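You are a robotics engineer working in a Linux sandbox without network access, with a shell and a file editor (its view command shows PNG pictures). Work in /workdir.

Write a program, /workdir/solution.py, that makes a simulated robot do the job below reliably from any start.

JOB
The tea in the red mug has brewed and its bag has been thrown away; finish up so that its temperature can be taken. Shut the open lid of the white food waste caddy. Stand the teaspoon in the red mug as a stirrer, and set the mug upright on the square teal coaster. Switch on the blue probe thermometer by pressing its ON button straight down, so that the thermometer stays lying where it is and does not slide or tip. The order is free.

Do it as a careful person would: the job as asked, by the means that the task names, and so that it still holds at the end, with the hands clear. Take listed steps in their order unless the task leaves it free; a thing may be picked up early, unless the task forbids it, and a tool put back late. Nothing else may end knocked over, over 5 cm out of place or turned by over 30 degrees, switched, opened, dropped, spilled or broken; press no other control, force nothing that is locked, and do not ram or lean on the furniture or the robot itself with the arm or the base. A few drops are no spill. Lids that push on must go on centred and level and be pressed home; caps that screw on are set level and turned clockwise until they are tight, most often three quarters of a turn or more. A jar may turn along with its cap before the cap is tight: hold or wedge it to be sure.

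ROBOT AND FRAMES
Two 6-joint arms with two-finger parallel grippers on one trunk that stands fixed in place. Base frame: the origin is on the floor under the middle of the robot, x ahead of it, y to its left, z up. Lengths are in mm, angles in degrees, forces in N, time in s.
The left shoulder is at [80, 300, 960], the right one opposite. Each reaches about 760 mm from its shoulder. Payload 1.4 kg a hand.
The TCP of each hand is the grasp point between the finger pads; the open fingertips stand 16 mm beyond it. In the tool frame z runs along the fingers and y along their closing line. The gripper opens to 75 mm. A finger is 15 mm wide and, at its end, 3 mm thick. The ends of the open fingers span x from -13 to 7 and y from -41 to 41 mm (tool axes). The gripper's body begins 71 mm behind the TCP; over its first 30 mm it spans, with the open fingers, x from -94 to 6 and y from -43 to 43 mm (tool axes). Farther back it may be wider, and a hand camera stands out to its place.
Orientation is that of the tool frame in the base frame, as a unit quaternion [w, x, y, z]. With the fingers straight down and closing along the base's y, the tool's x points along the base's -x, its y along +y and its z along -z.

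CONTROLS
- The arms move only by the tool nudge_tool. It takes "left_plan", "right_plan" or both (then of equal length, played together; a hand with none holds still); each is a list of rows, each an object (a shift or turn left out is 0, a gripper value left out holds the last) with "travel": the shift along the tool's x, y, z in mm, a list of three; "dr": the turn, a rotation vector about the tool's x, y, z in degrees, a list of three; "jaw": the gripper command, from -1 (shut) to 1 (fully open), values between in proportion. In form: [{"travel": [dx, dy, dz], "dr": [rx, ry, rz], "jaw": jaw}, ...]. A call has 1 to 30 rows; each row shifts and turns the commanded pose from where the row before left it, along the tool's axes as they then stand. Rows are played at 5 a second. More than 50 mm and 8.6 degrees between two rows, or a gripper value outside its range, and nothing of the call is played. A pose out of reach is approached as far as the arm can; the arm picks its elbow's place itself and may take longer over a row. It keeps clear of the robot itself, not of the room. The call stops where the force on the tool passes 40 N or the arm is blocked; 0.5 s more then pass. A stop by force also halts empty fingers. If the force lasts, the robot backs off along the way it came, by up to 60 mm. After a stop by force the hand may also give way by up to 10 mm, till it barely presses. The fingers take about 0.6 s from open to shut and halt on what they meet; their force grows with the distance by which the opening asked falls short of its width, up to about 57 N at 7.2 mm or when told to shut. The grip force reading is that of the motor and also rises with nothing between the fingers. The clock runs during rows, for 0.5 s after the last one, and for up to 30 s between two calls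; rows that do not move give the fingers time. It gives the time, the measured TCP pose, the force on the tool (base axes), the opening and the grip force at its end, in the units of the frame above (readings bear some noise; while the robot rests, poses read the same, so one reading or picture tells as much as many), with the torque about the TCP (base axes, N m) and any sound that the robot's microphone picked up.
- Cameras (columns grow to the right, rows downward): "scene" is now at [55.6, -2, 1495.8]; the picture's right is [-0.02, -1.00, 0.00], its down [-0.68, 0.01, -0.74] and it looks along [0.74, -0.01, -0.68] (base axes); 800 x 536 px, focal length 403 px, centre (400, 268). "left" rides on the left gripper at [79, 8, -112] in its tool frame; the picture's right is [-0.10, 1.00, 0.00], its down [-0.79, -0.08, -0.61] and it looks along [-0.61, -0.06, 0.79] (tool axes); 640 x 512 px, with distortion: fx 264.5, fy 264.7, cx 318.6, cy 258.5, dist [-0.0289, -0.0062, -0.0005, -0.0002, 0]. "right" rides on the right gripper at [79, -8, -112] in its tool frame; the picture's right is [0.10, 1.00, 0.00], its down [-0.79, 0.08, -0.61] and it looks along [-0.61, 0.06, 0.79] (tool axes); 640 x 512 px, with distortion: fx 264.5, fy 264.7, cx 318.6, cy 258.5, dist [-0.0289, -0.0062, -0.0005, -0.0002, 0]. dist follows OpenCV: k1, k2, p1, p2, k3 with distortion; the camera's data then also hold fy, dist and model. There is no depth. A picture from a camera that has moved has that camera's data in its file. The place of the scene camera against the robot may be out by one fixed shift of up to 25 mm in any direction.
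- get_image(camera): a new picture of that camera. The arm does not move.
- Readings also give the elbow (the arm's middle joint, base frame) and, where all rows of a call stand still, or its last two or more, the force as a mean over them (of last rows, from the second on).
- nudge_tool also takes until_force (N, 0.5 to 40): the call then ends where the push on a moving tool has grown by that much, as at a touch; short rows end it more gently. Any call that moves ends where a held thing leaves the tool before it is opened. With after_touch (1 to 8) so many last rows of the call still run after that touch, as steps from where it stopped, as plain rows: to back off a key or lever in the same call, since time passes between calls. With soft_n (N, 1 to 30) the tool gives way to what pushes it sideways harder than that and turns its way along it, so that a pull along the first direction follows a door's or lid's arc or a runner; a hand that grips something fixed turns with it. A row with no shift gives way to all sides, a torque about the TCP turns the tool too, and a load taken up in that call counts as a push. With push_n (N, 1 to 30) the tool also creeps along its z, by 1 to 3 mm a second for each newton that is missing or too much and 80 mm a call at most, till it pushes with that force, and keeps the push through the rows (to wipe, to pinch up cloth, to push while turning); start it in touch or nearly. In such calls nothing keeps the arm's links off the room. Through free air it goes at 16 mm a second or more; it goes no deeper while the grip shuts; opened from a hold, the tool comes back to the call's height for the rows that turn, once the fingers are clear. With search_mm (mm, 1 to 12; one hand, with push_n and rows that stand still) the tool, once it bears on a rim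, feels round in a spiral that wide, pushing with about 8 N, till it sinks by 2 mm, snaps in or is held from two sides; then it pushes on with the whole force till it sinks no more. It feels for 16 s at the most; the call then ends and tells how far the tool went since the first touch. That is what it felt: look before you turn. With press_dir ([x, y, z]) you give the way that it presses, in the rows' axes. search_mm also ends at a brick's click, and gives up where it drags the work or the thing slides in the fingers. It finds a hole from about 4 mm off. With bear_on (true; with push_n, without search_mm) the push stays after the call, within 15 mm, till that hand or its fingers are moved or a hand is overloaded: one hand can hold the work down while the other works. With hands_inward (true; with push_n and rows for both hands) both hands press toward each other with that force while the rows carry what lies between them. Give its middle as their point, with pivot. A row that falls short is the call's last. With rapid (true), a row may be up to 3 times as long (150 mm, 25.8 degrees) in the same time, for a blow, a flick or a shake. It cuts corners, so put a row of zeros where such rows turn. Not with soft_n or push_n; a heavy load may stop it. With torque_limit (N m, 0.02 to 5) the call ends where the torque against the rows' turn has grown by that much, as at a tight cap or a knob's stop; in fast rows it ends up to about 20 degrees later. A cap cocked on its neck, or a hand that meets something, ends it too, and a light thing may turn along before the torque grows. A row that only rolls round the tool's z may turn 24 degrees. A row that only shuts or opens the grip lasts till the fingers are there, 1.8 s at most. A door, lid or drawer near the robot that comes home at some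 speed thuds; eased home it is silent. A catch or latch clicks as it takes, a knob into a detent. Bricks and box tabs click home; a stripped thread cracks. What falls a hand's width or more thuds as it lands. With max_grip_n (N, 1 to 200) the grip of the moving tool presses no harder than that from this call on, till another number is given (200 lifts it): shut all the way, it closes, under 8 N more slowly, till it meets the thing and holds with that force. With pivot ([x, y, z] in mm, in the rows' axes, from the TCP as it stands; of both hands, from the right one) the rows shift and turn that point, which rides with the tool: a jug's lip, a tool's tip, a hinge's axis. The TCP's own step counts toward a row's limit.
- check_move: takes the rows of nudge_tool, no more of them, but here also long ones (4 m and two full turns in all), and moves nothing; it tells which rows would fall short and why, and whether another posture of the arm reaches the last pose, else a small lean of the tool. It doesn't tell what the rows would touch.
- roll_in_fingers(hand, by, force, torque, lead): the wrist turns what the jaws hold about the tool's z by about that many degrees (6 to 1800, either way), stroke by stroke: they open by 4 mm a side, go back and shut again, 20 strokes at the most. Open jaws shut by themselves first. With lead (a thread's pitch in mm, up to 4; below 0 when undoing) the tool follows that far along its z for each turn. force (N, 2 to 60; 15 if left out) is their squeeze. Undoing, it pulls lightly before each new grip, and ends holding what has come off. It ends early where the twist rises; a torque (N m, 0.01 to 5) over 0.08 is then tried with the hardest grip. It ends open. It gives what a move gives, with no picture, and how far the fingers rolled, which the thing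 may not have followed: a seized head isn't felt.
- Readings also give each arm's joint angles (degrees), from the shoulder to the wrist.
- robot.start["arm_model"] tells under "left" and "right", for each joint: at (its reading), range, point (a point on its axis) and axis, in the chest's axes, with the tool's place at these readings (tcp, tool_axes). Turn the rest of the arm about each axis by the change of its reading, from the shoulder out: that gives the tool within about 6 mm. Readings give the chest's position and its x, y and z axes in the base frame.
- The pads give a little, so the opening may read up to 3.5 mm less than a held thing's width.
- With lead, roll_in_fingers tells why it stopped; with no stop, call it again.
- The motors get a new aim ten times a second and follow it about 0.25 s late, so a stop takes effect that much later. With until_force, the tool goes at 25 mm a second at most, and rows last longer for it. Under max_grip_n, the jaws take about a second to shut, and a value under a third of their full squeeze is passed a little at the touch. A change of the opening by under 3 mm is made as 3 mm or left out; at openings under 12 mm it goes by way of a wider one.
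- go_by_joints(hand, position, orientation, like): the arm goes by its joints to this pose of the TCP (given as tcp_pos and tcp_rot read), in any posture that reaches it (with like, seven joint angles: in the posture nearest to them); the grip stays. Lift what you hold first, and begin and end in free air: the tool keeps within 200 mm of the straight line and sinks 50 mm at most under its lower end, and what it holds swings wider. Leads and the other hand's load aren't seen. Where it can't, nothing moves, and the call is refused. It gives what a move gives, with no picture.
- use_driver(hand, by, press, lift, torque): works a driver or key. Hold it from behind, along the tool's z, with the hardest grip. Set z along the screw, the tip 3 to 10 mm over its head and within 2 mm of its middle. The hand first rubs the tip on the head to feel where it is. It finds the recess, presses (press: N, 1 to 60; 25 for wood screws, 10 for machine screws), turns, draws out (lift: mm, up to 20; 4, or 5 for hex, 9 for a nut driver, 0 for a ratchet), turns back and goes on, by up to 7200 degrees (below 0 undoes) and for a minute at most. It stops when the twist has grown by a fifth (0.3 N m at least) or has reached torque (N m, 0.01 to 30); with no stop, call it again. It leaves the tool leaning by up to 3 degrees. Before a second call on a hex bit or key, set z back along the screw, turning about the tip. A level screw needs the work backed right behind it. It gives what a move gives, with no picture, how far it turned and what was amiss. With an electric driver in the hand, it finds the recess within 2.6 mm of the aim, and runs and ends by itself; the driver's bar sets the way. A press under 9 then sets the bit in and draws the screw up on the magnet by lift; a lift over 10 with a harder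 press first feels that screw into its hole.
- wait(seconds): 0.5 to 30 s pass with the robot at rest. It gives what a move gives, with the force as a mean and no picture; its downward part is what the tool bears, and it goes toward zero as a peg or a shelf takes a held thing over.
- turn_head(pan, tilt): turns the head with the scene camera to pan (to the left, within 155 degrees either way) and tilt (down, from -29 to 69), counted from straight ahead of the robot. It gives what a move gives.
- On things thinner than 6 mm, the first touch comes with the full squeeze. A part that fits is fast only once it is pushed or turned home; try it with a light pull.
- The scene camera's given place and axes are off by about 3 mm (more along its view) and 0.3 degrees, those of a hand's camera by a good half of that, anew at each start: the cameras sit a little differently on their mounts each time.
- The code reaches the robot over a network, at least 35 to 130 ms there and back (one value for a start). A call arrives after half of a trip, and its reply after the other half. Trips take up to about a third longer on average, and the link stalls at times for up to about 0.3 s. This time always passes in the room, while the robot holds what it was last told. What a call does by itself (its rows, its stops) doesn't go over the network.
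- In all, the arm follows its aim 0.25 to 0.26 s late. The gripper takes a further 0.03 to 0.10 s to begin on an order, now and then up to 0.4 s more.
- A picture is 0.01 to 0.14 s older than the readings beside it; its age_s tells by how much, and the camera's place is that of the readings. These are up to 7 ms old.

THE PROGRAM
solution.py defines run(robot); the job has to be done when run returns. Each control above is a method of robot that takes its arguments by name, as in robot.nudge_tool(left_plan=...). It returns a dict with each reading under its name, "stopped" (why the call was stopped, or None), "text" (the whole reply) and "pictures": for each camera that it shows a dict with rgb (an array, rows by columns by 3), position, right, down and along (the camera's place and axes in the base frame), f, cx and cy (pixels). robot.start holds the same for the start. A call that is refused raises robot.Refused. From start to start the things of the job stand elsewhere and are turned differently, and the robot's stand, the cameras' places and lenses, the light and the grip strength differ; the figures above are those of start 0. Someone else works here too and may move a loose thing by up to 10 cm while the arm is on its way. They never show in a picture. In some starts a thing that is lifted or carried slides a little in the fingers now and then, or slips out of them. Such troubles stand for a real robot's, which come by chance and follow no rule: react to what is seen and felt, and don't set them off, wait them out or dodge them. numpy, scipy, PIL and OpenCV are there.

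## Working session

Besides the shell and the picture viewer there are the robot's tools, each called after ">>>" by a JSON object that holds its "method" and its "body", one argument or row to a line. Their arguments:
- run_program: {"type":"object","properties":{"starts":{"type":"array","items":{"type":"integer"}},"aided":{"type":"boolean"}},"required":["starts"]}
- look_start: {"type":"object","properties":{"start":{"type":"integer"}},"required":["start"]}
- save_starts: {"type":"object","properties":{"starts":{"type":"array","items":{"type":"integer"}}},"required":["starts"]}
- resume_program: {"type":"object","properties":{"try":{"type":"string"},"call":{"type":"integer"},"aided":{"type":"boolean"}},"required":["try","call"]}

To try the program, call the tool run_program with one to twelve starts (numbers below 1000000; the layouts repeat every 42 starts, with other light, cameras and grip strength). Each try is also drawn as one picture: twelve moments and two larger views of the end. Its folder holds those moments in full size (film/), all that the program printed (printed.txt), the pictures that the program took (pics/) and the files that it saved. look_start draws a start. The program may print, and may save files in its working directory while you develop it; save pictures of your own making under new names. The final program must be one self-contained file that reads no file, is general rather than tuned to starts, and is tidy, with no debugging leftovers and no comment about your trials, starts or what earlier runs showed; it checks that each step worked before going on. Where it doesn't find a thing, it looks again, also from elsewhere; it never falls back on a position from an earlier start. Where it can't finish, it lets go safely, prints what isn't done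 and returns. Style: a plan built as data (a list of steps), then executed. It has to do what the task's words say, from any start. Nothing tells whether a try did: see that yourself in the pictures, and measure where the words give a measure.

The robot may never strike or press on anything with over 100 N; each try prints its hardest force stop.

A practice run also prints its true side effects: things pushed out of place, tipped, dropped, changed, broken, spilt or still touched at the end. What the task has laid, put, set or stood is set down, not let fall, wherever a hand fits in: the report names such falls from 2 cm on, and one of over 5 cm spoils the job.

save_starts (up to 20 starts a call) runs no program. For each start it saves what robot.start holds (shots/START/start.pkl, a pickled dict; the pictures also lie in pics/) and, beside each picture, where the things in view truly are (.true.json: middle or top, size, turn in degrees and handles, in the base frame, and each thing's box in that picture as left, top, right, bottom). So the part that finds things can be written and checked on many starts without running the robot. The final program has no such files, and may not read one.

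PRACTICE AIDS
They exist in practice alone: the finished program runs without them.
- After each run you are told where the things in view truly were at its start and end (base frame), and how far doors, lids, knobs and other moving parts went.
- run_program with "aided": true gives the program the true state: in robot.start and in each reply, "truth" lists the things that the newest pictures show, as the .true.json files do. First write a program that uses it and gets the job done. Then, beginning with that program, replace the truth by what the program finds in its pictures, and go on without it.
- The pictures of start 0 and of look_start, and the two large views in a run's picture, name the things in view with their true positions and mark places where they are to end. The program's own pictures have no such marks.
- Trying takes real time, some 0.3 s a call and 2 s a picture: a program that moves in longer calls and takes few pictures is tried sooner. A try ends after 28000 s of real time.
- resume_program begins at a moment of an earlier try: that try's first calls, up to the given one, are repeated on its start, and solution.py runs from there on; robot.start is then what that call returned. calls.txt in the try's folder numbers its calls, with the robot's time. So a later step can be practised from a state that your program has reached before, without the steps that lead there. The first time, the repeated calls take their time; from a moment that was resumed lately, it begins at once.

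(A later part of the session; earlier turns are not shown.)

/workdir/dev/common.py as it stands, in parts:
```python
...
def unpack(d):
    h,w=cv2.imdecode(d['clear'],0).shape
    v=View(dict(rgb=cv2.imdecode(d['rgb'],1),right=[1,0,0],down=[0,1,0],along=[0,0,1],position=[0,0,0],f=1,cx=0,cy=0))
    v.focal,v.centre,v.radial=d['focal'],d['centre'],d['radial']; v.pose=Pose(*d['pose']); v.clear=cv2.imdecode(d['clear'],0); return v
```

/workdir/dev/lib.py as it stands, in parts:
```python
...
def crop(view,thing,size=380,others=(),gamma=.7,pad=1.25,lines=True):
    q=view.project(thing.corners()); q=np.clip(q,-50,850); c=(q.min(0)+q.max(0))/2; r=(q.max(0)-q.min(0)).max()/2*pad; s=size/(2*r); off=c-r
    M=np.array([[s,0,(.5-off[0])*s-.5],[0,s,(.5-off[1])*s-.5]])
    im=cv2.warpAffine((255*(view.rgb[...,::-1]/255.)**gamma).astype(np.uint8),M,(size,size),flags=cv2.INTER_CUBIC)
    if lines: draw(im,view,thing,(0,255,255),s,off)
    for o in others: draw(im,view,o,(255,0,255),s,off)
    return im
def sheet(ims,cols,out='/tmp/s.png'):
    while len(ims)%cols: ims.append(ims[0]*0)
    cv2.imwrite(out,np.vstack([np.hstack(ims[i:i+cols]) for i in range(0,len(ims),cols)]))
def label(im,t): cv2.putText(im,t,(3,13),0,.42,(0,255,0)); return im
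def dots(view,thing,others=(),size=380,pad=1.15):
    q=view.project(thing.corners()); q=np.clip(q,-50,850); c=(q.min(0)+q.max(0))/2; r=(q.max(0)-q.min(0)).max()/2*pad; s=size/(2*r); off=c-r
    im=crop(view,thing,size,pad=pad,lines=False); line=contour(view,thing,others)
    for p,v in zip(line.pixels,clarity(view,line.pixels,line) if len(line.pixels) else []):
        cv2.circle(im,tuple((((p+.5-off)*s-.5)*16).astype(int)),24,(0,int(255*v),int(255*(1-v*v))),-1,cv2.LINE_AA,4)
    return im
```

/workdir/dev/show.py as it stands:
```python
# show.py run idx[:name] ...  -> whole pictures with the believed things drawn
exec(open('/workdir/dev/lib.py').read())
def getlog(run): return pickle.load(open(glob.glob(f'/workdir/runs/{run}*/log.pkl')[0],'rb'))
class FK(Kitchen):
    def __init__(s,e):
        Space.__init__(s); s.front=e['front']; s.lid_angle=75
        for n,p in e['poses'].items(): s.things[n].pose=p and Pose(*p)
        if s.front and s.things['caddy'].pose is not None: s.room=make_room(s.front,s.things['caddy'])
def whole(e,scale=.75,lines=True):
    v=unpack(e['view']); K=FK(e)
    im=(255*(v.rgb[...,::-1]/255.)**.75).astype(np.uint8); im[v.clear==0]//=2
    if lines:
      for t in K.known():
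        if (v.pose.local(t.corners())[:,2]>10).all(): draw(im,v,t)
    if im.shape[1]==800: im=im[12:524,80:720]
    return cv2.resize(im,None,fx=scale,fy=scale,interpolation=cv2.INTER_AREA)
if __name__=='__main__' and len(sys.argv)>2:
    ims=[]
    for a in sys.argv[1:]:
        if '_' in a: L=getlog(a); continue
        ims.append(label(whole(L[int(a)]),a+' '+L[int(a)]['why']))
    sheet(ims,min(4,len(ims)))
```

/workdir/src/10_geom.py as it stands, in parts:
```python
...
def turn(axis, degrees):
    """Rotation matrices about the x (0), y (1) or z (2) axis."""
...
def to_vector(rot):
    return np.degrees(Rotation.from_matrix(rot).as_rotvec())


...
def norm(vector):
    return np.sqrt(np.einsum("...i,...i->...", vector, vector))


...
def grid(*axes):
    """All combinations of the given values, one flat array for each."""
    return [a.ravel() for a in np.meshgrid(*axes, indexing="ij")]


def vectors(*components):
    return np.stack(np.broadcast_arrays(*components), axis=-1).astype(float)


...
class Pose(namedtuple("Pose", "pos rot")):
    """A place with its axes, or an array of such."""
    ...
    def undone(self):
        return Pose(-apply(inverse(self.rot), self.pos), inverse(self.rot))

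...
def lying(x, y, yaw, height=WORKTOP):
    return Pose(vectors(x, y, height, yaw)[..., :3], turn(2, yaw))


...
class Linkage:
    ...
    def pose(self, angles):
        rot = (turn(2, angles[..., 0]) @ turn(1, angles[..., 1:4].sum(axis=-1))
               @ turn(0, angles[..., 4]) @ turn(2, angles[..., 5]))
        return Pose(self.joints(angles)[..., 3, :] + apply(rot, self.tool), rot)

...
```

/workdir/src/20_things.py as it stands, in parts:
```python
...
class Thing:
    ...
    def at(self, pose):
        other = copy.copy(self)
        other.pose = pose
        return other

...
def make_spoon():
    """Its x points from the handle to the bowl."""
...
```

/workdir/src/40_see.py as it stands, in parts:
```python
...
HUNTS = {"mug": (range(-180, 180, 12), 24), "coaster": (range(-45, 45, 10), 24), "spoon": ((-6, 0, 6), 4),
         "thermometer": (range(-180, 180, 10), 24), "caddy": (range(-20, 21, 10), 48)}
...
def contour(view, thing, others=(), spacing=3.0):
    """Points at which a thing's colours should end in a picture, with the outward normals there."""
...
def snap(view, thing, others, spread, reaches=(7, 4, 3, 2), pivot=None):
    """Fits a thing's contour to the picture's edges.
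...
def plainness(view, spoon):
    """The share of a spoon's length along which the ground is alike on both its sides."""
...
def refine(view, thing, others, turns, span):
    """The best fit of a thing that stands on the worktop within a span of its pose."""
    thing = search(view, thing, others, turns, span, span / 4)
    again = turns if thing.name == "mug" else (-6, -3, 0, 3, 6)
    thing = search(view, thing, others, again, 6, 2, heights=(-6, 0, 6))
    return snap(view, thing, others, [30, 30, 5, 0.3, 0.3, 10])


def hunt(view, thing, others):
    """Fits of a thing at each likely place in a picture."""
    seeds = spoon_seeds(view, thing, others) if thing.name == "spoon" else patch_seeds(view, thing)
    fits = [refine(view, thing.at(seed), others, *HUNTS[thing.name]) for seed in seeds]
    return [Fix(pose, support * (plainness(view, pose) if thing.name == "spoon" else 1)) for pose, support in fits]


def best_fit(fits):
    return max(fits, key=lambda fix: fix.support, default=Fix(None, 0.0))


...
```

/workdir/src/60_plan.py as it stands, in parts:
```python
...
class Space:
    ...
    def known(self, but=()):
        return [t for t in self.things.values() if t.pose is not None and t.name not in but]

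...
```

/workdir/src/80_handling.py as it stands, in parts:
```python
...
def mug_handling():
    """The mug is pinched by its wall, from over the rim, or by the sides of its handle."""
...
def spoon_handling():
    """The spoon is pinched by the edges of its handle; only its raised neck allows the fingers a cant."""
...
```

>>> {"method": "run_program", "body": {
  "starts": [22,30,4,17],
  "aided": true
}}

```text
start 22: the program ran to its end; ended at 669 s after 328 calls; force stops 0; side effects: none; picture: runs/015_start22/film.png
truly, at the start (base frame, mm): caddy lid middle [758.0, 350.0, 1155.0], turned to 75.0 degrees (shut 0.0, open 75.0); probe thermometer button middle [430.0, -108.0, 918.0], slid to -0.0 (shut 0.0, open 3.0); teaspoon middle [600.0, 119.0, 905.0], turned -168.0 degrees; mug middle [728.0, 167.0, 946.0], turned 93.0 degrees; coaster middle [743.0, -64.0, 903.0], turned -55.0 degrees; probe thermometer middle [491.0, -40.0, 908.0], turned 48.0 degrees; food waste caddy middle [710.0, 350.0, 1008.0], turned -90.0 degrees
truly, at the end (base frame, mm): caddy lid middle [710.0, 348.0, 1145.0], turned to -0.0 degrees (shut 0.0, open 75.0); probe thermometer button middle [430.0, -108.0, 918.0], slid to -0.0 (shut 0.0, open 3.0); teaspoon middle [757.0, -56.0, 976.0], turned -158.0 degrees; mug middle [719.0, -76.0, 952.0], turned -157.0 degrees; coaster middle [750.0, -70.0, 903.0], turned -54.0 degrees; probe thermometer middle [491.0, -40.0, 908.0], turned 48.0 degrees; cleaning cloth middle [571.0, 665.0, 906.0], its own corners [[543.0, 792.0, 904.0], [508.0, 556.0, 904.0], [511.0, 555.0, 906.0], [545.0, 789.0, 906.0]], 56% lying open
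truly, parts that move: caddy lid turns from 0 (shut) to 75 (open) degrees: 75 at the start, -0 to 75 on the way, -0 at the end; probe thermometer button slides from 0 (shut) to 3 (open) mm: -0 at the start, -0 to 3 on the way, -0 at the end; end cupboard door turns from 0 (shut) to 105 (open) degrees: 0 at the start, 0 to 0 on the way, 0 at the end
3 moved 5 err [3, -2, 1] yaw 1 tilt 0/6
 424   #53 hold w 10.3 sup 0.85 shift [-5.  5.  1.] turn [ 1.  2. -2.] z 919 err [6, 0, 2] yaw -1 tilt 2/3
 427   #54 hold w 10.3 sup 0.83 shift [1. 0. 0.] turn [-0. -1.  0.] z 913 err [3, -3, 4] yaw -1 tilt 2/5
 450   #57 inspect mug r sup 0.81 dz -7 moved 2 err [6, -3, 0] yaw 0 tilt 0/0
 450   #57 mug_is_on_coaster coaster S sup 0.93 dz 1 moved 7 err [3, -2, 0] yaw -0 tilt 0/0
 457   #59 stirrer 0.16
 464   #60 inspect mug r sup 0.84 dz 0 moved 2 err [4, -3, 0] yaw -0 tilt 0/0
 464   #60 stirrer 0.31
 474   #61 inspect mug r sup 0.81 dz 3 moved 5 err [2, 2, 0] yaw 1 tilt 0/0
 474   #61 stirrer 0.34
 481   #62 glance spoon S sup 0.83 dz 0 moved 0 err [4, -1, 0] yaw 1 tilt 0/0
 489   #63 inspect spoon l sup 0.98 dz 3 moved 10 err [-4, -7, 0] yaw 1 tilt 0/0
 489 MOVE spoon left at [-24.  -0.  15.] p40 open 30 lifts True -> [476.  90. 900.] yaw 80 p40 final False
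 495   #64 track spoon l sup 0.93 dz -0 moved 4 err [-7, -4, 0] yaw -0 tilt 0/0
 510   #65 hold w 9.8 sup 0.70 shift [-3.  0. -1.] turn [-0.  2. -1.] z 927 err [-6, -4, -1] yaw 1 tilt 2/1
 515   #66 hold w 9.6 sup 0.40 shift [ 0.  1. -0.] turn [0. 4. 0.] z 928 err [-5, 1, 0] yaw -1 tilt 4/1
 537   #69 inspect spoon l sup 0.99 dz -1 moved 7 err [-7, -4, 0] yaw -0 tilt 0/0
 537 MOVE spoon right at [-47.   0.  16.] p30 open 30 lifts True -> [ 476. -210.  900.] yaw 80 p30 final False
 550   #70 track spoon r sup 0.93 dz 2 moved 6 err [-2, -1, 0] yaw 0 tilt 0/0
 565   #71 hold w 11.4 sup 0.23 shift [0. 0. 0.] turn [0. 0. 0.] z 929 err [-3, -5, -1] yaw 1 tilt 0/1
 571   #72 hold w 11.4 sup 0.36 shift [0. 0. 0.] turn [0. 0. 0.] z 925 err [-1, -8, -6] yaw 1 tilt 1/0
 591   #75 inspect spoon r sup 0.97 dz -6 moved 5 err [2, -3, 0] yaw 0 tilt 0/0
 591 MOVE spoon right at [-48.   0.  16.] p0 open 30 lifts True -> [746. -64. 979.] yaw -97 p90 final True
 598   #76 track spoon r sup 0.97 dz -0 moved 4 err [-1, -6, 0] yaw -0 tilt 0/0
 611   #77 hold w 11.2 sup 0.92 shift [ 2.  1. -1.] turn [ 1. -0. -1.] z 927 err [-1, -5, 0] yaw 0 tilt 1/0
 617   #78 hold w 11.2 sup 0.71 shift [ 0.  1. -0.] turn [0. 1. 1.] z 1083 err [4, 0, 73] yaw 33 tilt 91/91
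 636   #81 stirrer 0.62
 643   #83 inspect thermometer r sup 0.96 dz -2 moved 2 err [1, -3, 0] yaw 0 tilt 0/0
 643 EASIEST ['thermometer', 'worktop'] right p8
 649   #84 track thermometer r sup 0.87 dz 3 moved 1 err [1, -2, 0] yaw 0 tilt 0/0
 660   heard click
 664 PRESSED right p8 -2.0
The job is done.
 669 END 85 cpu 60 real 1693

start 30: the program ran to its end; ended at 299 s after 153 calls; force stops 0; side effects: none; picture: runs/015_start30/film.png
truly, at the start (base frame, mm): caddy lid middle [708.0, 300.0, 1155.0], turned to 75.0 degrees (shut 0.0, open 75.0); probe thermometer button middle [383.0, -156.0, 918.0], slid to -0.0 (shut 0.0, open 3.0); teaspoon middle [436.0, 8.0, 905.0], turned 29.0 degrees; mug middle [592.0, -53.0, 946.0], turned 45.0 degrees; coaster middle [695.0, -242.0, 903.0], turned 9.0 degrees; probe thermometer middle [472.0, -177.0, 908.0], turned -13.0 degrees; food waste caddy middle [660.0, 300.0, 1008.0], turned -90.0 degrees; cleaning cloth middle [521.0, 615.0, 906.0], its own corners [[493.0, 742.0, 904.0], [458.0, 506.0, 904.0], [461.0, 505.0, 906.0], [495.0, 739.0, 906.0]], 56% lying open
truly, at the end (base frame, mm): caddy lid middle [660.0, 300.0, 1145.0], turned to -0.0 degrees (shut 0.0, open 75.0); probe thermometer button middle [383.0, -156.0, 918.0], slid to -0.0 (shut 0.0, open 3.0); teaspoon middle [720.0, -238.0, 974.0], turned -179.0 degrees; mug middle [716.0, -242.0, 952.0], turned -8.0 degrees; coaster middle [696.0, -242.0, 903.0], turned 9.0 degrees; probe thermometer middle [472.0, -177.0, 908.0], turned -13.0 degrees; cleaning cloth middle [521.0, 615.0, 906.0], its own corners [[493.0, 742.0, 904.0], [458.0, 506.0, 904.0], [461.0, 505.0, 906.0], [495.0, 739.0, 906.0]], 56% lying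 open; food waste caddy middle [660.0, 300.0, 1008.0], turned -90.0 degrees
truly, parts that move: caddy lid turns from 0 (shut) to 75 (open) degrees: 75 at the start, -0 to 75 on the way, -0 at the end; probe thermometer button slides from 0 (shut) to 3 (open) mm: -0 at the start, -0 to 3 on the way, -0 at the end; end cupboard door turns from 0 (shut) to 105 (open) degrees: 0 at the start, 0 to 0 on the way, 0 at the end
  30 align [-14.7  -1.1   4.3] [array([0.6, 1.9, 6.6]), array([ 1.1, -1.7, -1.3])] [array([-4.3,  0.3, -0.6]), array([1.4, 0.1, 0.9])]
  52   #13 inspect caddy r sup 0.88 dz 3 moved 9 err [5, 12, 0] yaw 2 tilt 0/0
  52   lid 75.3 sup 0.80 true 75.0
  52 EASIEST ['lid', 'caddy'] left p90
  65   #14 lid track 0.57 [ 3.  -5.4  4.4]
  78   heard thud
  96   #16 inspect caddy r sup 0.81 dz -0 moved 0 err [5, 12, 0] yaw 3 tilt 0/0
  96   lid 1.2 sup 0.77 true -0.0
 109   #18 inspect coaster r sup 1.00 dz -4 moved 3 err [6, 1, 0] yaw -0 tilt 0/0
 112   #19 inspect mug r sup 0.82 dz 3 moved 5 err [2, 4, 0] yaw -27 tilt 0/0
 112 MOVE mug right at [-23.  25.  83.] p58 open 32 lifts True -> [ 701. -241.  906.] yaw -30 p58 final True
 120   #20 track mug r sup 0.83 dz -8 moved 5 err [6, 1, 0] yaw -27 tilt 0/0
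 131   #21 hold w 9.6 sup 0.94 shift [6. 7. 4.] turn [ 7. -4.  0.] z 923 err [7, 8, 17] yaw -23 tilt 9/7
 137   #22 hold w 9.6 sup 0.86 shift [ 1.  1. -1.] turn [-1. -0.  2.] z 921 err [7, -2, 12] yaw -22 tilt 0/1
 159   #25 inspect mug r sup 0.75 dz 2 moved 6 err [10, 2, 0] yaw -11 tilt 0/0
 159   #25 mug_is_on_coaster coaster S sup 0.99 dz 4 moved 2 err [9, 1, 0] yaw -0 tilt 0/0
 171   #27 inspect spoon l sup 0.96 dz 2 moved 4 err [1, 0, 0] yaw -0 tilt 0/0
 171 MOVE spoon right at [-9. -3. 16.] p16 open 30 lifts True -> [464. -90. 900.] yaw -40 p16 final False
 183   #28 track spoon r sup 0.90 dz 9 moved 5 err [-4, -1, 0] yaw -0 tilt 0/0
 194   #29 hold w 8.6 sup 0.42 shift [ 1. -0. -0.] turn [-0.  2.  1.] z 928 err [-3, 1, 0] yaw 1 tilt 2/4
 199   #30 hold w 8.6 sup 0.60 shift [-8.  0. -4.] turn [-1. 15.  3.] z 921 err [-7, 8, -1] yaw 3 tilt 15/5
 222   #33 inspect spoon r sup 0.96 dz -4 moved 7 err [0, 2, 0] yaw -1 tilt 0/0
 222 MOVE spoon right at [-45.  -0.  16.] p10 open 30 lifts True -> [ 720. -237.  974.] yaw -180 p84 final True
 229   #34 track spoon r sup 0.93 dz 1 moved 2 err [2, 3, 0] yaw -0 tilt 0/0
 242   #35 hold w 11.2 sup 0.88 shift [-1. -0. -2.] turn [ 0.  0. -0.] z 927 err [1, 2, -1] yaw 0 tilt 0/1
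 250   #36 hold w 11.2 sup 0.77 shift [-0.  0. -1.] turn [0. 0. 0.] z 1076 err [7, -2, 64] yaw -1 tilt 74/74
 270   #39 stirrer 0.69
 277   #41 inspect thermometer r sup 0.95 dz -5 moved 1 err [2, 1, 0] yaw 0 tilt 0/0
 277 EASIEST ['thermometer', 'worktop'] right p8
 283   #42 track thermometer r sup 0.99 dz 1 moved 2 err [2, -2, 0] yaw -0 tilt 0/0
 291   heard click
 295 PRESSED right p8 -2.0
The job is done.
 299 END 43 cpu 32 real 708

start 4: the program ran to its end; ended at 335 s after 182 calls; force stops 0; side effects: none; picture: runs/015_start4/film.png
truly, at the start (base frame, mm): caddy lid middle [708.0, 200.0, 1155.0], turned to 75.0 degrees (shut 0.0, open 75.0); probe thermometer button middle [448.0, -229.0, 918.0], slid to -0.0 (shut 0.0, open 3.0); teaspoon middle [433.0, -21.0, 905.0], turned -150.0 degrees; mug middle [684.0, 20.0, 946.0], turned 161.0 degrees; coaster middle [636.0, -284.0, 903.0], turned 78.0 degrees; probe thermometer middle [481.0, -314.0, 908.0], turned -68.0 degrees; cleaning cloth middle [521.0, 515.0, 906.0], its own corners [[493.0, 642.0, 904.0], [458.0, 406.0, 904.0], [461.0, 405.0, 906.0], [495.0, 639.0, 906.0]], 56% lying open; food waste caddy middle [660.0, 200.0, 1008.0], turned -90.0 degrees; dishwasher door middle [430.0, 450.0, 520.0], turned to -0.0 degrees (shut 0.0, open 88.0); end cupboard door middle [409.0, -137.0, 511.0], turned to 0.0 degrees (shut 0.0, open 105.0)
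truly, at the end (base frame, mm): caddy lid middle [660.0, 200.0, 1145.0], turned to -0.0 degrees (shut 0.0, open 75.0); probe thermometer button middle [448.0, -229.0, 918.0], slid to -0.0 (shut 0.0, open 3.0); teaspoon middle [653.0, -278.0, 974.0], turned -154.0 degrees; mug middle [615.0, -284.0, 952.0], turned 173.0 degrees; coaster middle [637.0, -284.0, 903.0], turned 78.0 degrees; probe thermometer middle [481.0, -314.0, 908.0], turned -68.0 degrees; cleaning cloth middle [521.0, 515.0, 906.0], its own corners [[493.0, 642.0, 904.0], [458.0, 406.0, 904.0], [461.0, 405.0, 906.0], [495.0, 639.0, 906.0]], 56% lying open
truly, parts that move: caddy lid turns from 0 (shut) to 75 (open) degrees: 75 at the start, -0 to 75 on the way, -0 at the end; probe thermometer button slides from 0 (shut) to 3 (open) mm: -0 at the start, -0 to 3 on the way, -0 at the end; dishwasher door turns from 0 (shut) to 88 (open) degrees: -0 at the start, -0 to -0 on the way, -0 at the end; end cupboard door turns from 0 (shut) to 105 (open) degrees: 0 at the start, 0 to 0 on the way, 0 at the end
9 inspect mug l sup 0.87 dz 2 moved 3 err [5, 0, 0] yaw -149 tilt 0/0
 112 MOVE mug right at [-28.  17.  94.] p73 open 36 lifts False -> [661. -30. 900.] yaw 20 p73 final False
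 129   #20 track mug r sup 0.72 dz 5 moved 8 err [-2, 4, 0] yaw -149 tilt 0/0
 141   #21 hold w 5.0 sup 0.75 shift [  1. -12.  -2.] turn [  3.  -6. -27.] z 904 err [2, 4, 7] yaw -158 tilt 7/4
 144   #22 hold w 4.2 sup 0.75 shift [ 2.  7. -2.] turn [3. 1. 1.] z 900 err [1, 2, 0] yaw -160 tilt 3/1
 163   #25 inspect coaster r sup 1.00 dz -5 moved 1 err [1, 1, 0] yaw -0 tilt 0/0
 167   #26 inspect mug r sup 0.84 dz -0 moved 5 err [1, 5, 0] yaw -3 tilt 0/0
 167 MOVE mug right at [-11.  32.  83.] p58 open 32 lifts True -> [ 637. -283.  906.] yaw 172 p58 final True
 173   #27 track mug r sup 0.89 dz 4 moved 3 err [-2, 4, 0] yaw -3 tilt 0/0
 189   #28 hold w 10.8 sup 0.93 shift [-0.  1. -2.] turn [-0. -0.  4.] z 918 err [-1, 3, 4] yaw -0 tilt 0/2
 194   #29 hold w 10.5 sup 0.91 shift [-2. -1. -1.] turn [-0.  0. -1.] z 920 err [5, -2, 3] yaw -1 tilt 1/2
 213   #32 inspect mug r sup 0.79 dz -0 moved 5 err [2, -3, 0] yaw 0 tilt 0/0
 213   #32 mug_is_on_coaster coaster S sup 0.97 dz -2 moved 5 err [1, -4, 0] yaw -0 tilt 0/0
 225   #34 inspect spoon r sup 0.97 dz 3 moved 7 err [-4, 2, 0] yaw 0 tilt 0/0
 225 MOVE spoon right at [-7.  3. 16.] p16 open 30 lifts True -> [466. -90. 900.] yaw 100 p16 final False
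 229   #35 track spoon r sup 0.94 dz -1 moved 3 err [-5, -1, 0] yaw 1 tilt 0/0
 243   #36 hold w 8.0 sup 0.62 shift [-4.  2. -1.] turn [ 1.  4. -0.] z 928 err [-4, -1, 1] yaw 0 tilt 4/5
 250   #37 hold w 8.0 sup 0.91 shift [1. 1. 0.] turn [ 1. -1.  0.] z 926 err [-1, 3, 4] yaw 0 tilt 2/5
 271   #40 inspect spoon r sup 1.00 dz -1 moved 5 err [-4, -1, 0] yaw 1 tilt 0/0
 271 MOVE spoon right at [-48.   0.  16.] p0 open 30 lifts True -> [ 646. -286.  977.] yaw -160 p82 final True
 275   #41 track spoon r sup 0.87 dz -0 moved 3 err [-1, 0, 0] yaw 1 tilt 0/0
 286   #42 hold w 11.2 sup 0.88 shift [2. 1. 1.] turn [ 1. -0. -0.] z 930 err [-2, 2, -1] yaw 1 tilt 1/1
 292   #43 hold w 11.2 sup 0.85 shift [ 0.  0. -0.] turn [ 0. -0. -0.] z 1076 err [6, -1, 64] yaw -1 tilt 81/81
 311   #46 stirrer 0.75
 316   #48 inspect thermometer r sup 0.98 dz -5 moved 4 err [0, -2, 0] yaw 0 tilt 0/0
 316 EASIEST ['thermometer', 'worktop'] right p8
 320   #49 track thermometer r sup 0.97 dz 2 moved 1 err [0, -3, 0] yaw 0 tilt 0/0
 328   heard click
 332 PRESSED right p8 -6.0
The job is done.
 335 END 50 cpu 36 real 872

start 17: the program ran to its end; ended at 409 s after 194 calls; force stops 0; side effects: none; picture: runs/015_start17/film.png
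truly, at the start (base frame, mm): caddy lid middle [708.0, 300.0, 1155.0], turned to 75.0 degrees (shut 0.0, open 75.0); probe thermometer button middle [568.0, -115.0, 918.0], slid to -0.0 (shut 0.0, open 3.0); teaspoon middle [391.0, 89.0, 905.0], turned -90.0 degrees; mug middle [523.0, 117.0, 946.0], turned 117.0 degrees; coaster middle [696.0, -163.0, 903.0], turned -83.0 degrees; probe thermometer middle [477.0, -119.0, 908.0], turned -178.0 degrees; food waste caddy middle [660.0, 300.0, 1008.0], turned -90.0 degrees; cleaning cloth middle [521.0, 615.0, 906.0], its own corners [[493.0, 742.0, 904.0], [458.0, 506.0, 904.0], [461.0, 505.0, 906.0], [495.0, 739.0, 906.0]], 56% lying open
truly, at the end (base frame, mm): caddy lid middle [659.0, 300.0, 1145.0], turned to -0.0 degrees (shut 0.0, open 75.0); probe thermometer button middle [568.0, -115.0, 918.0], slid to -0.0 (shut 0.0, open 3.0); teaspoon middle [681.0, -168.0, 970.0], turned 16.0 degrees; mug middle [707.0, -148.0, 952.0], turned 52.0 degrees; coaster middle [696.0, -163.0, 903.0], turned -83.0 degrees; probe thermometer middle [477.0, -119.0, 908.0], turned -178.0 degrees; cleaning cloth middle [521.0, 615.0, 906.0], its own corners [[493.0, 742.0, 904.0], [458.0, 506.0, 904.0], [461.0, 505.0, 906.0], [495.0, 739.0, 906.0]], 56% lying open; food waste caddy middle [660.0, 300.0, 1008.0], turned -90.0 degrees
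truly, parts that move: caddy lid turns from 0 (shut) to 75 (open) degrees: 75 at the start, -0 to 75 on the way, -0 at the end; probe thermometer button slides from 0 (shut) to 3 (open) mm: -0 at the start, -0 to 3 on the way, -0 at the end; end cupboard door turns from 0 (shut) to 105 (open) degrees: 0 at the start, 0 to 0 on the way, 0 at the end
  83.] p58 open 32 lifts True -> [ 698. -159.  906.] yaw 60 p58 final True
 165   #22 track mug r sup 0.90 dz 4 moved 6 err [-2, 5, 0] yaw -0 tilt 0/0
 177   #23 hold w 8.0 sup 0.92 shift [ 5. -5.  1.] turn [-4. -1.  1.] z 922 err [-1, 6, 6] yaw 8 tilt 4/3
 185   #24 hold w 7.8 sup 0.84 shift [ 1. -0. -0.] turn [0. 0. 0.] z 923 err [3, 1, 2] yaw 8 tilt 1/1
 207   #27 inspect mug r sup 0.81 dz -3 moved 1 err [3, 3, 0] yaw -2 tilt 0/0
 207   #27 mug_is_on_coaster coaster S sup 0.99 dz -2 moved 1 err [0, 3, 0] yaw 0 tilt 0/0
 219   #29 inspect spoon l sup 0.99 dz 4 moved 2 err [-2, 1, 0] yaw -1 tilt 0/0
 219 MOVE spoon left at [-47.   0.  16.] p10 open 30 lifts True -> [424. 210. 900.] yaw 80 p10 final False
 227   #30 track spoon l sup 0.86 dz -0 moved 2 err [-1, 2, 0] yaw -1 tilt 0/0
 242   #31 hold w 11.4 sup 0.72 shift [-27.  -0. -23.] turn [-0. 36.  1.] z 903 err [-1, 29, -26] yaw -0 tilt 37/1
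 253   #32 hold w 11.2 sup 0.40 shift [3. 0. 2.] turn [ 0.  0. -0.] z 921 err [-1, -3, 0] yaw -2 tilt 4/33
While trying to stand the teaspoon in the mug: a pose is out of the left arm's reach
 270   #35 inspect spoon l sup 0.97 dz -2 moved 5 err [-2, 1, 0] yaw -0 tilt 0/0
 270 MOVE spoon left at [-7. -0. 16.] p10 open 30 lifts True -> [464.  90. 900.] yaw 100 p10 final False
 278   #36 track spoon l sup 0.94 dz 1 moved 2 err [-1, 2, 0] yaw -1 tilt 0/0
 288   #37 hold w 8.7 sup 0.83 shift [2. 1. 2.] turn [ 1. -1.  1.] z 929 err [0, 3, -1] yaw -0 tilt 2/1
 291   #38 hold w 8.7 sup 0.77 shift [-0.  0.  1.] turn [-0.  1. -0.] z 929 err [-1, 2, 1] yaw 0 tilt 1/1
 311   #41 inspect spoon l sup 0.98 dz 0 moved 3 err [-1, -1, 0] yaw -0 tilt 0/0
 311 MOVE spoon right at [-49.   0.  16.] p28 open 30 lifts True -> [ 698. -160.  978.] yaw 20 p78 final True
 321   #42 track spoon r sup 0.87 dz 1 moved 2 err [-3, 0, 0] yaw 0 tilt 0/0
 333   #43 hold w 11.6 sup 0.88 shift [-0. -1. -2.] turn [-1.  0.  1.] z 923 err [-1, -2, 1] yaw 1 tilt 1/2
 340   #44 hold w 11.6 sup 0.76 shift [-0. -0. -4.] turn [-0.  4. -1.] z 1080 err [3, 0, 65] yaw 2 tilt 109/110
 359   #47 stirrer 0.33
 365   #48 inspect mug r sup 0.80 dz -1 moved 1 err [3, 3, 0] yaw -1 tilt 0/0
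 365   #48 stirrer 0.61
 378   #50 inspect thermometer r sup 0.97 dz -2 moved 1 err [1, -1, 0] yaw 0 tilt 0/0
 378 EASIEST ['thermometer', 'worktop'] right p20
 390   #51 track thermometer r sup 0.98 dz 0 moved 6 err [-3, 3, 0] yaw 1 tilt 0/0
 398   heard click
 402 PRESSED right p20 -2.0
The job is done.
 409 END 52 cpu 39 real 892
```

```bash
cd /workdir; head -42 runs/015_start22/printed.txt; echo; head -12 runs/015_start4/printed.txt; echo; head -16 runs/015_start17/printed.txt; cat > /tmp/a.py <<'E'
exec(open('/workdir/dev/show.py').read().split("if __name__")[0])
ims=[]
for run,idx in (('015_start4',(17,19,20,21)),('015_start30',(17,19,20,21))):
    L=getlog(run)
    for i in idx:
        e=L[i]; v=unpack(e['view']); K=FK(e); th=K.things['mug']
        f=refine(v,th,[],HUNTS['mug'][0],16)
        ims.append(label(crop(v,th.at(f.pose),400,pad=1.3),f'{run} {i} {f.support:.2f}'))
sheet(ims,4)
E
python3 /tmp/a.py
```

```text
  31 align [ 12.9 -11.4   4.5] [array([-2.8,  4.2, -0.5]), array([ 1. , -2.1,  0.5])] [array([ 2.4,  2.4, -0.5]), array([-1.6, -0.5, -3.3])]
  51   #13 inspect caddy r sup 0.83 dz 4 moved 6 err [1, 6, 0] yaw 2 tilt 0/0
  51   lid 75.8 sup 0.81 true 75.0
  51 EASIEST ['lid', 'caddy'] left p94
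  65   #14 lid track 0.26 [2.3 0.1 5.1]
While trying to shut the caddy's lid: the lid is not where it was
  78   #16 inspect caddy r sup 0.84 dz 0 moved 0 err [1, 6, 0] yaw 2 tilt 0/0
  78   lid 75.7 sup 0.85 true 75.0
  78 EASIEST ['lid', 'caddy'] left p94
  90   #17 lid track 0.27 [2.6 1.4 5.3]
While trying to shut the caddy's lid: the lid is not where it was
 103   #19 inspect caddy r sup 0.84 dz -0 moved 0 err [1, 6, 0] yaw 2 tilt 0/0
 103   lid 75.4 sup 0.88 true 75.0
 103 EASIEST ['lid', 'caddy'] left p94
 116   #20 lid track 0.55 [ 3.4 -7.4  5.1]
 128   heard thud
 146   #22 inspect caddy r sup 0.83 dz -1 moved 1 err [1, 7, 0] yaw 4 tilt 0/0
 146   lid -0.3 sup 0.82 true -0.0
 160   #24 inspect coaster r sup 0.95 dz -2 moved 6 err [1, 3, 0] yaw 0 tilt 0/0
 171   #25 inspect mug l sup 0.89 dz 2 moved 8 err [3, -6, 0] yaw -3 tilt 0/0
 171 MOVE mug left at [-24.  24.  89.] p66 open 32 lifts False -> [661. 150. 900.] yaw 160 p66 final False
 177   #26 track mug l sup 0.76 dz -0 moved 5 err [-1, -3, 0] yaw -3 tilt 0/0
 186   #27 hold w 10.9 sup 0.72 shift [ 0. -0.  1.] turn [-1. -0.  6.] z 906 err [1, -9, 9] yaw -3 tilt 1/3
 191   #28 hold w 7.3 sup 0.76 shift [-11. -12.   0.] turn [-5.  5. -8.] z 911 err [3, -5, 21] yaw -1 tilt 9/11
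While trying to set the mug on the coaster: a pose is out of the left arm's reach
 209   #31 inspect coaster r sup 0.95 dz -1 moved 0 err [2, 3, 0] yaw 0 tilt 0/0
 220   #32 inspect mug l sup 0.79 dz 4 moved 4 err [0, -7, 0] yaw 1 tilt 0/0
 220 MOVE mug left at [ 9. 33. 89.] p66 open 32 lifts False -> [661.  90. 900.] yaw -160 p66 final False
 227   #33 track mug l sup 0.73 dz 7 moved 7 err [-3, -1, 0] yaw 1 tilt 0/0
 242   #34 hold w 6.0 sup 0.32 shift [-4. -3. -8.] turn [-5. -4.  9.] z 893 err [-2, -4, -7] yaw 12 tilt 7/1
 247   #35 hold w 6.0 sup 0.75 shift [-0.  0.  2.] turn [5. 4. 0.] z 899 err [-1, -9, 2] yaw 12 tilt 6/4
 263   #37 glance mug S sup 0.83 dz 0 moved 17 err [9, 0, 1] yaw -1 tilt 0/3
 270   #38 inspect coaster r sup 0.96 dz 1 moved 0 err [2, 3, 0] yaw 0 tilt 0/0
 281   #39 inspect mug l sup 0.78 dz -7 moved 10 err [0, -2, 1] yaw -0 tilt 0/3
 281 MOVE mug left at [-19. -29.  83.] p58 open 32 lifts True -> [661.  90. 900.] yaw -140 p58 final False
 290   #40 track mug l sup 0.74 dz 2 moved 7 err [-1, -9, 1] yaw -0 tilt 0/3
 306   #41 hold w 9.4 sup 0.23 shift [-0.  0. -4.] turn [-2.  0.  4.] z 912 err [-3, -7, 3] yaw -0 tilt 2/2
 310   #42 hold w 9.4 sup 0.82 shift [-1.  1. -0.] turn [1. 1. 2.] z 912 err [-1, -7, 5] yaw 3 tilt 1/2
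 327   #44 glance mug S sup 0.86 dz -6 moved 25 err [9, 0, 1] yaw 1 tilt 0/2
 334   #45 inspect coaster r sup 0.95 dz 0 moved 0 err [2, 3, 0] yaw 0 tilt 0/0
 345   #46 inspect mug l sup 0.88 dz -3 moved 13 err [-2, -7, 1] yaw 5 tilt 0/2
 345 MOVE mug right at [65.  0. 66.] p58 open 40 lifts True -> [745. -61. 906.] yaw -158 p58 final True

  30 align [ -3.2 -13.1   3.8] [array([0.7, 3.4, 1.9]), array([-0.2, -1.4,  1. ])] [array([-1.5, -0.2, -0.2]), array([ 1. , -1.3,  6.5])]
  50   #13 inspect caddy r sup 0.81 dz 7 moved 3 err [2, 2, 0] yaw 1 tilt 0/0
  50   lid 75.6 sup 0.77 true 75.0
  50 EASIEST ['lid', 'caddy'] left p88
  63   #14 lid track 0.73 [-8.4 -1.3  3.6]
  74   heard thud
  91   #16 inspect caddy r sup 0.76 dz -3 moved 7 err [5, 8, 0] yaw 4 tilt 0/0
  91   lid -0.8 sup 0.73 true -0.0
 102   #18 inspect coaster r sup 1.00 dz -4 moved 6 err [1, 1, 0] yaw -0 tilt 0/0
 112   #19 inspect mug l sup 0.87 dz 2 moved 3 err [5, 0, 0] yaw -149 tilt 0/0
 112 MOVE mug right at [-28.  17.  94.] p73 open 36 lifts False -> [661. -30. 900.] yaw 20 p73 final False
 129   #20 track mug r sup 0.72 dz 5 moved 8 err [-2, 4, 0] yaw -149 tilt 0/0

  30 align [ -2.7 -16.2   4.4] [array([ 0.4,  4.9, -5.1]), array([ 0. , -2.2, -1.6])] [array([2.1, 0.4, 2.6]), array([-0.1, -0.9, -0.7])]
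  52   #13 inspect caddy r sup 0.87 dz 1 moved 6 err [-1, 7, 0] yaw 2 tilt 0/0
  52   lid 77.4 sup 0.71 true 75.0
  52 EASIEST ['lid', 'caddy'] left p85
  67   #14 lid track 0.71 [-13.2  -2.2  -0.1]
  96   #16 inspect caddy r sup 0.84 dz 1 moved 2 err [-2, 5, 0] yaw 2 tilt 0/0
  96   lid 5.5 sup 0.74 true 7.0
  96 EASIEST ['lid'] left p71
 116   heard thud
 122 PRESSED left p71 -7.0
 131   #18 inspect caddy l sup 0.91 dz -1 moved 5 err [2, 1, 0] yaw -0 tilt 0/0
 131   lid 0.2 sup 0.79 true -0.0
 141   #20 inspect coaster r sup 1.00 dz -0 moved 6 err [2, 4, 0] yaw -0 tilt 0/0
 151   #21 inspect mug l sup 0.77 dz 2 moved 1 err [1, 0, 0] yaw -0 tilt 0/0
 151 MOVE mug right at [-29. -19.  83.] p58 open 32 lifts True -> [ 698. -159.  906.] yaw 60 p58 final True
 165   #22 track mug r sup 0.90 dz 4 moved 6 err [-2, 5, 0] yaw -0 tilt 0/0
```

View /tmp/s.png

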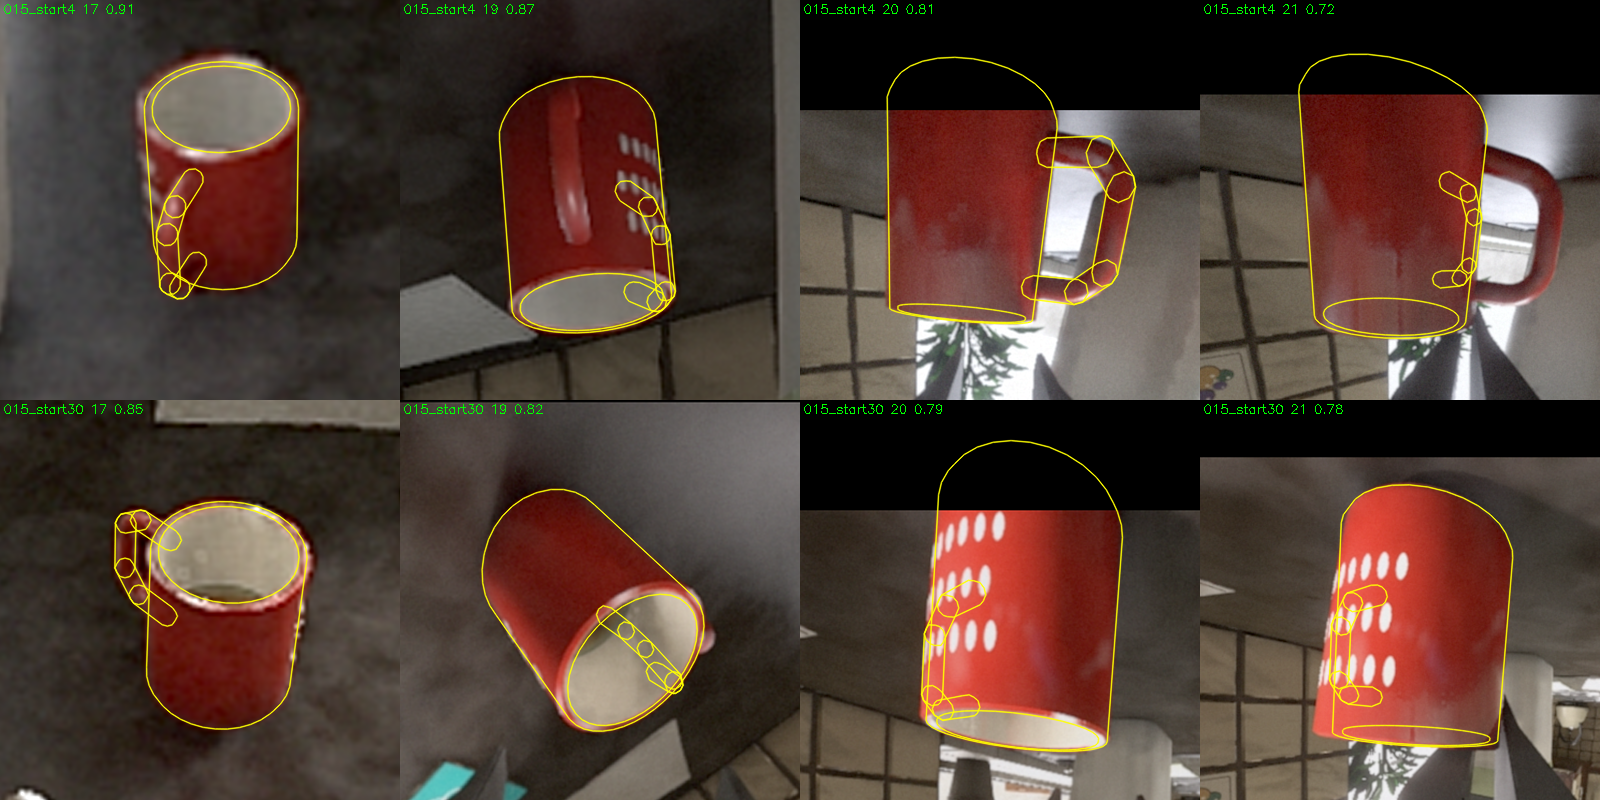

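```bash
cd /workdir && cat > /tmp/a.py <<'E'
exec(open('/workdir/dev/show.py').read().split("if __name__")[0])
L=getlog('015_start22'); ims=[]
for i in (11,):
    e=L[i]; v=unpack(e['view']); K=FK(L[12]); T=e['T']['spoon']
    f=refine(v,make_spoon().at(lying(*T[:4])),K.known(),(-6,0,6),16); print(i,e['why'],f.support,plainness(v,f.pose),[round(g.support,2) for g in hunt(v,make_spoon(),K.known())])
    ims.append(cv2.resize(dots(v,make_spoon().at(f.pose),K.known(),size=480,pad=1.6),(480,384)))
ims+=[label(whole(L[i]),str(i)) for i in (14,17,20)]
L=getlog('015_start30'); ims+=[label(whole(L[i]),'30 '+str(i)) for i in (14,29,30)]
L=getlog('015_start17'); ims+=[label(whole(L[i]),'17 '+str(i)) for i in (31,)]
sheet(ims,4)
E
python3 /tmp/a.py; cat > dev/t_hold2.py <<'E'
exec(open('/workdir/dev/show.py').read().split("if __name__")[0])
name=sys.argv[1]; play=(spoon_handling() if name=='spoon' else mug_handling()).play
for run in sys.argv[2:]:
    L=getlog(run)
    for i,e in enumerate(L):
        if e['why']!='check_hold' or e['load']!=name: continue
        v=unpack(e['view']); K=FK(e); th=K.things[name]; tool=Pose(*e['tool']); hold=tool.undone()@th.pose; F=[]
        for swing,slide in zip(*grid((0,-12,12,-24,24),(0,-10,10))):
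            g=th.at(tool@Pose(vectors(slide,0,0),turn(1,swing))@hold); F.append(snap(v,g,[],play,(20,14,9,6,3,2),Pose(tool.pos,g.pose.rot)))
        b=best_fit(F[1:]); d=lambda f:"%.2f sh %.2f d %2.0f a %2.0f"%(f.support,contour(v,th.at(f.pose)).share,norm(f.pose.pos-th.pose.pos),norm(to_vector(f.pose.rot@th.pose.rot.T)))
        print(run,i,'x',(hold.rot[:,0]).round(1),'share %.2f'%contour(v,th).share,'|',d(F[0]),'|',d(b))
E
python3 dev/t_hold2.py spoon 012_start8 013_start3 013_start19 014_start3 015_start22 015_start30 015_start4 015_start17
```

```text
11 views 0.72412926 0.7 [np.float64(0.49), np.float64(0.35), np.float64(0.51), np.float64(0.27), np.float64(0.4), np.float64(0.15), np.float64(0.47), np.float64(0.57), np.float64(0.45), np.float64(0.37)]
012_start8 58 x [ 0.8 -0.   0.6] share 0.77 | 0.83 sh 0.80 d  2 a  4 | 0.84 sh 0.78 d  2 a  5
012_start8 59 x [ 0.8 -0.1  0.5] share 0.81 | 0.55 sh 0.81 d  1 a  1 | 0.60 sh 0.80 d  2 a  3
013_start3 37 x [-1.  -0.   0.2] share 0.19 | 0.28 sh 0.15 d  7 a  7 | 0.52 sh 0.19 d  1 a  1
013_start3 38 x [-1.  -0.   0.2] share 0.17 | 0.65 sh 0.18 d  2 a  1 | 0.69 sh 0.20 d  4 a  1
013_start3 43 x [ 0.9  0.  -0.3] share 0.66 | 0.59 sh 0.64 d  3 a  1 | 0.71 sh 0.58 d  9 a 11
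013_start3 44 x [ 0.9  0.  -0.3] share 0.64 | 0.86 sh 0.64 d  1 a  1 | 0.89 sh 0.64 d  1 a  2
013_start19 48 x [ 0.8 -0.  -0.6] share 0.70 | 0.59 sh 0.59 d  6 a  4 | 0.56 sh 0.56 d  7 a  5
013_start19 49 x [ 0.8 -0.  -0.6] share 0.59 | 0.53 sh 0.60 d  2 a  2 | 0.68 sh 0.54 d  7 a  5
013_start19 54 x [-0.8  0.   0.6] share 0.30 | 0.48 sh 0.26 d  1 a  2 | 0.51 sh 0.23 d 14 a 14
013_start19 55 x [-0.8  0.   0.6] share 0.26 | 0.57 sh 0.28 d  3 a  1 | 0.68 sh 0.42 d 16 a 14
013_start19 60 x [0.9 0.  0.3] share 0.72 | 0.98 sh 0.69 d  4 a  2 | 0.99 sh 0.69 d  4 a  2
013_start19 61 x [0.9 0.  0.3] share 0.69 | 0.78 sh 0.70 d  2 a  1 | 0.81 sh 0.68 d  3 a  5
014_start3 29 x [-1.  -0.   0.2] share 0.19 | 0.28 sh 0.12 d  8 a  6 | 0.40 sh 0.14 d  3 a  1
014_start3 30 x [-1.  -0.   0.2] share 0.18 | 0.58 sh 0.14 d  3 a  1 | 0.73 sh 0.31 d 35 a 38
014_start3 35 x [ 0.9  0.  -0.3] share 0.66 | 0.71 sh 0.63 d  3 a  2 | 0.78 sh 0.61 d  5 a  5
014_start3 36 x [ 0.9 -0.  -0.3] share 0.64 | 0.80 sh 0.64 d  1 a  1 | 0.86 sh 0.67 d  4 a  6
014_start3 41 x [0.9 0.  0.3] share 0.71 | 0.96 sh 0.73 d  3 a  1 | 0.96 sh 0.71 d  2 a  3
014_start3 42 x [ 0.9 -0.   0.3] share 0.72 | 0.85 sh 0.72 d  1 a  1 | 0.87 sh 0.73 d  3 a  2
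015_start22 65 x [ 0.8 -0.  -0.6] share 0.83 | 0.71 sh 0.82 d  4 a  2 | 0.76 sh 0.78 d  5 a 11
015_start22 66 x [ 0.8  0.  -0.6] share 0.82 | 0.70 sh 0.81 d  1 a  4 | 0.73 sh 0.83 d  2 a  1
015_start22 71 x [-0.9  0.   0.5] share 0.25 | 0.37 sh 0.21 d  5 a  7 | 0.45 sh 0.33 d 15 a 15
015_start22 72 x [-0.9 -0.   0.5] share 0.28 | 0.34 sh 0.20 d  8 a  7 | 0.54 sh 0.36 d 23 a 22
015_start22 77 x [ 1. -0.  0.] share 0.59 | 0.92 sh 0.59 d  1 a  1 | 0.94 sh 0.61 d  2 a  1
015_start22 78 x [ 1.  0. -0.] share 0.61 | 0.75 sh 0.59 d  1 a  1 | 0.74 sh 0.59 d  0 a  2
015_start30 29 x [-1.  -0.   0.2] share 0.43 | 0.54 sh 0.42 d  2 a  2 | 0.55 sh 0.39 d  6 a 10
015_start30 30 x [-1.   0.   0.2] share 0.42 | 0.67 sh 0.40 d  1 a  2 | 0.65 sh 0.49 d 12 a 21
015_start30 35 x [ 1.   0.  -0.2] share 0.57 | 0.88 sh 0.58 d  3 a  1 | 0.90 sh 0.57 d  2 a  5
015_start30 36 x [ 1.   0.  -0.2] share 0.58 | 0.77 sh 0.59 d  0 a  0 | 0.78 sh 0.59 d  1 a  2
015_start4 36 x [ 1.   0.  -0.2] share 0.66 | 0.67 sh 0.68 d  5 a  2 | 0.87 sh 0.61 d  5 a  9
015_start4 37 x [ 1.  -0.  -0.1] share 0.64 | 0.92 sh 0.65 d  1 a  3 | 0.92 sh 0.64 d  1 a  2
015_start4 42 x [1. 0. 0.] share 0.59 | 0.89 sh 0.59 d  3 a  1 | 0.90 sh 0.60 d  3 a  4
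015_start4 43 x [ 1.  0. -0.] share 0.59 | 0.85 sh 0.59 d  0 a  0 | 0.87 sh 0.58 d  1 a  1
015_start17 31 x [-1.   0.   0.2] share 0.20 | 0.56 sh 0.18 d  3 a  2 | 0.57 sh 0.44 d 39 a 40
015_start17 32 x [-0.7  0.   0.7] share 0.39 | 0.70 sh 0.33 d  3 a  4 | 0.65 sh 0.41 d  6 a  8
015_start17 37 x [ 1.   0.  -0.2] share 0.68 | 0.83 sh 0.67 d  2 a  2 | 0.85 sh 0.69 d  2 a  4
015_start17 38 x [ 1.  -0.  -0.2] share 0.68 | 0.77 sh 0.68 d  1 a  1 | 0.79 sh 0.65 d  3 a  5
015_start17 43 x [ 0.9 -0.   0.5] share 0.77 | 0.88 sh 0.77 d  3 a  1 | 0.88 sh 0.76 d  3 a  1
015_start17 44 x [ 0.9 -0.   0.5] share 0.76 | 0.77 sh 0.77 d  4 a  4 | 0.79 sh 0.76 d  5 a  3
```

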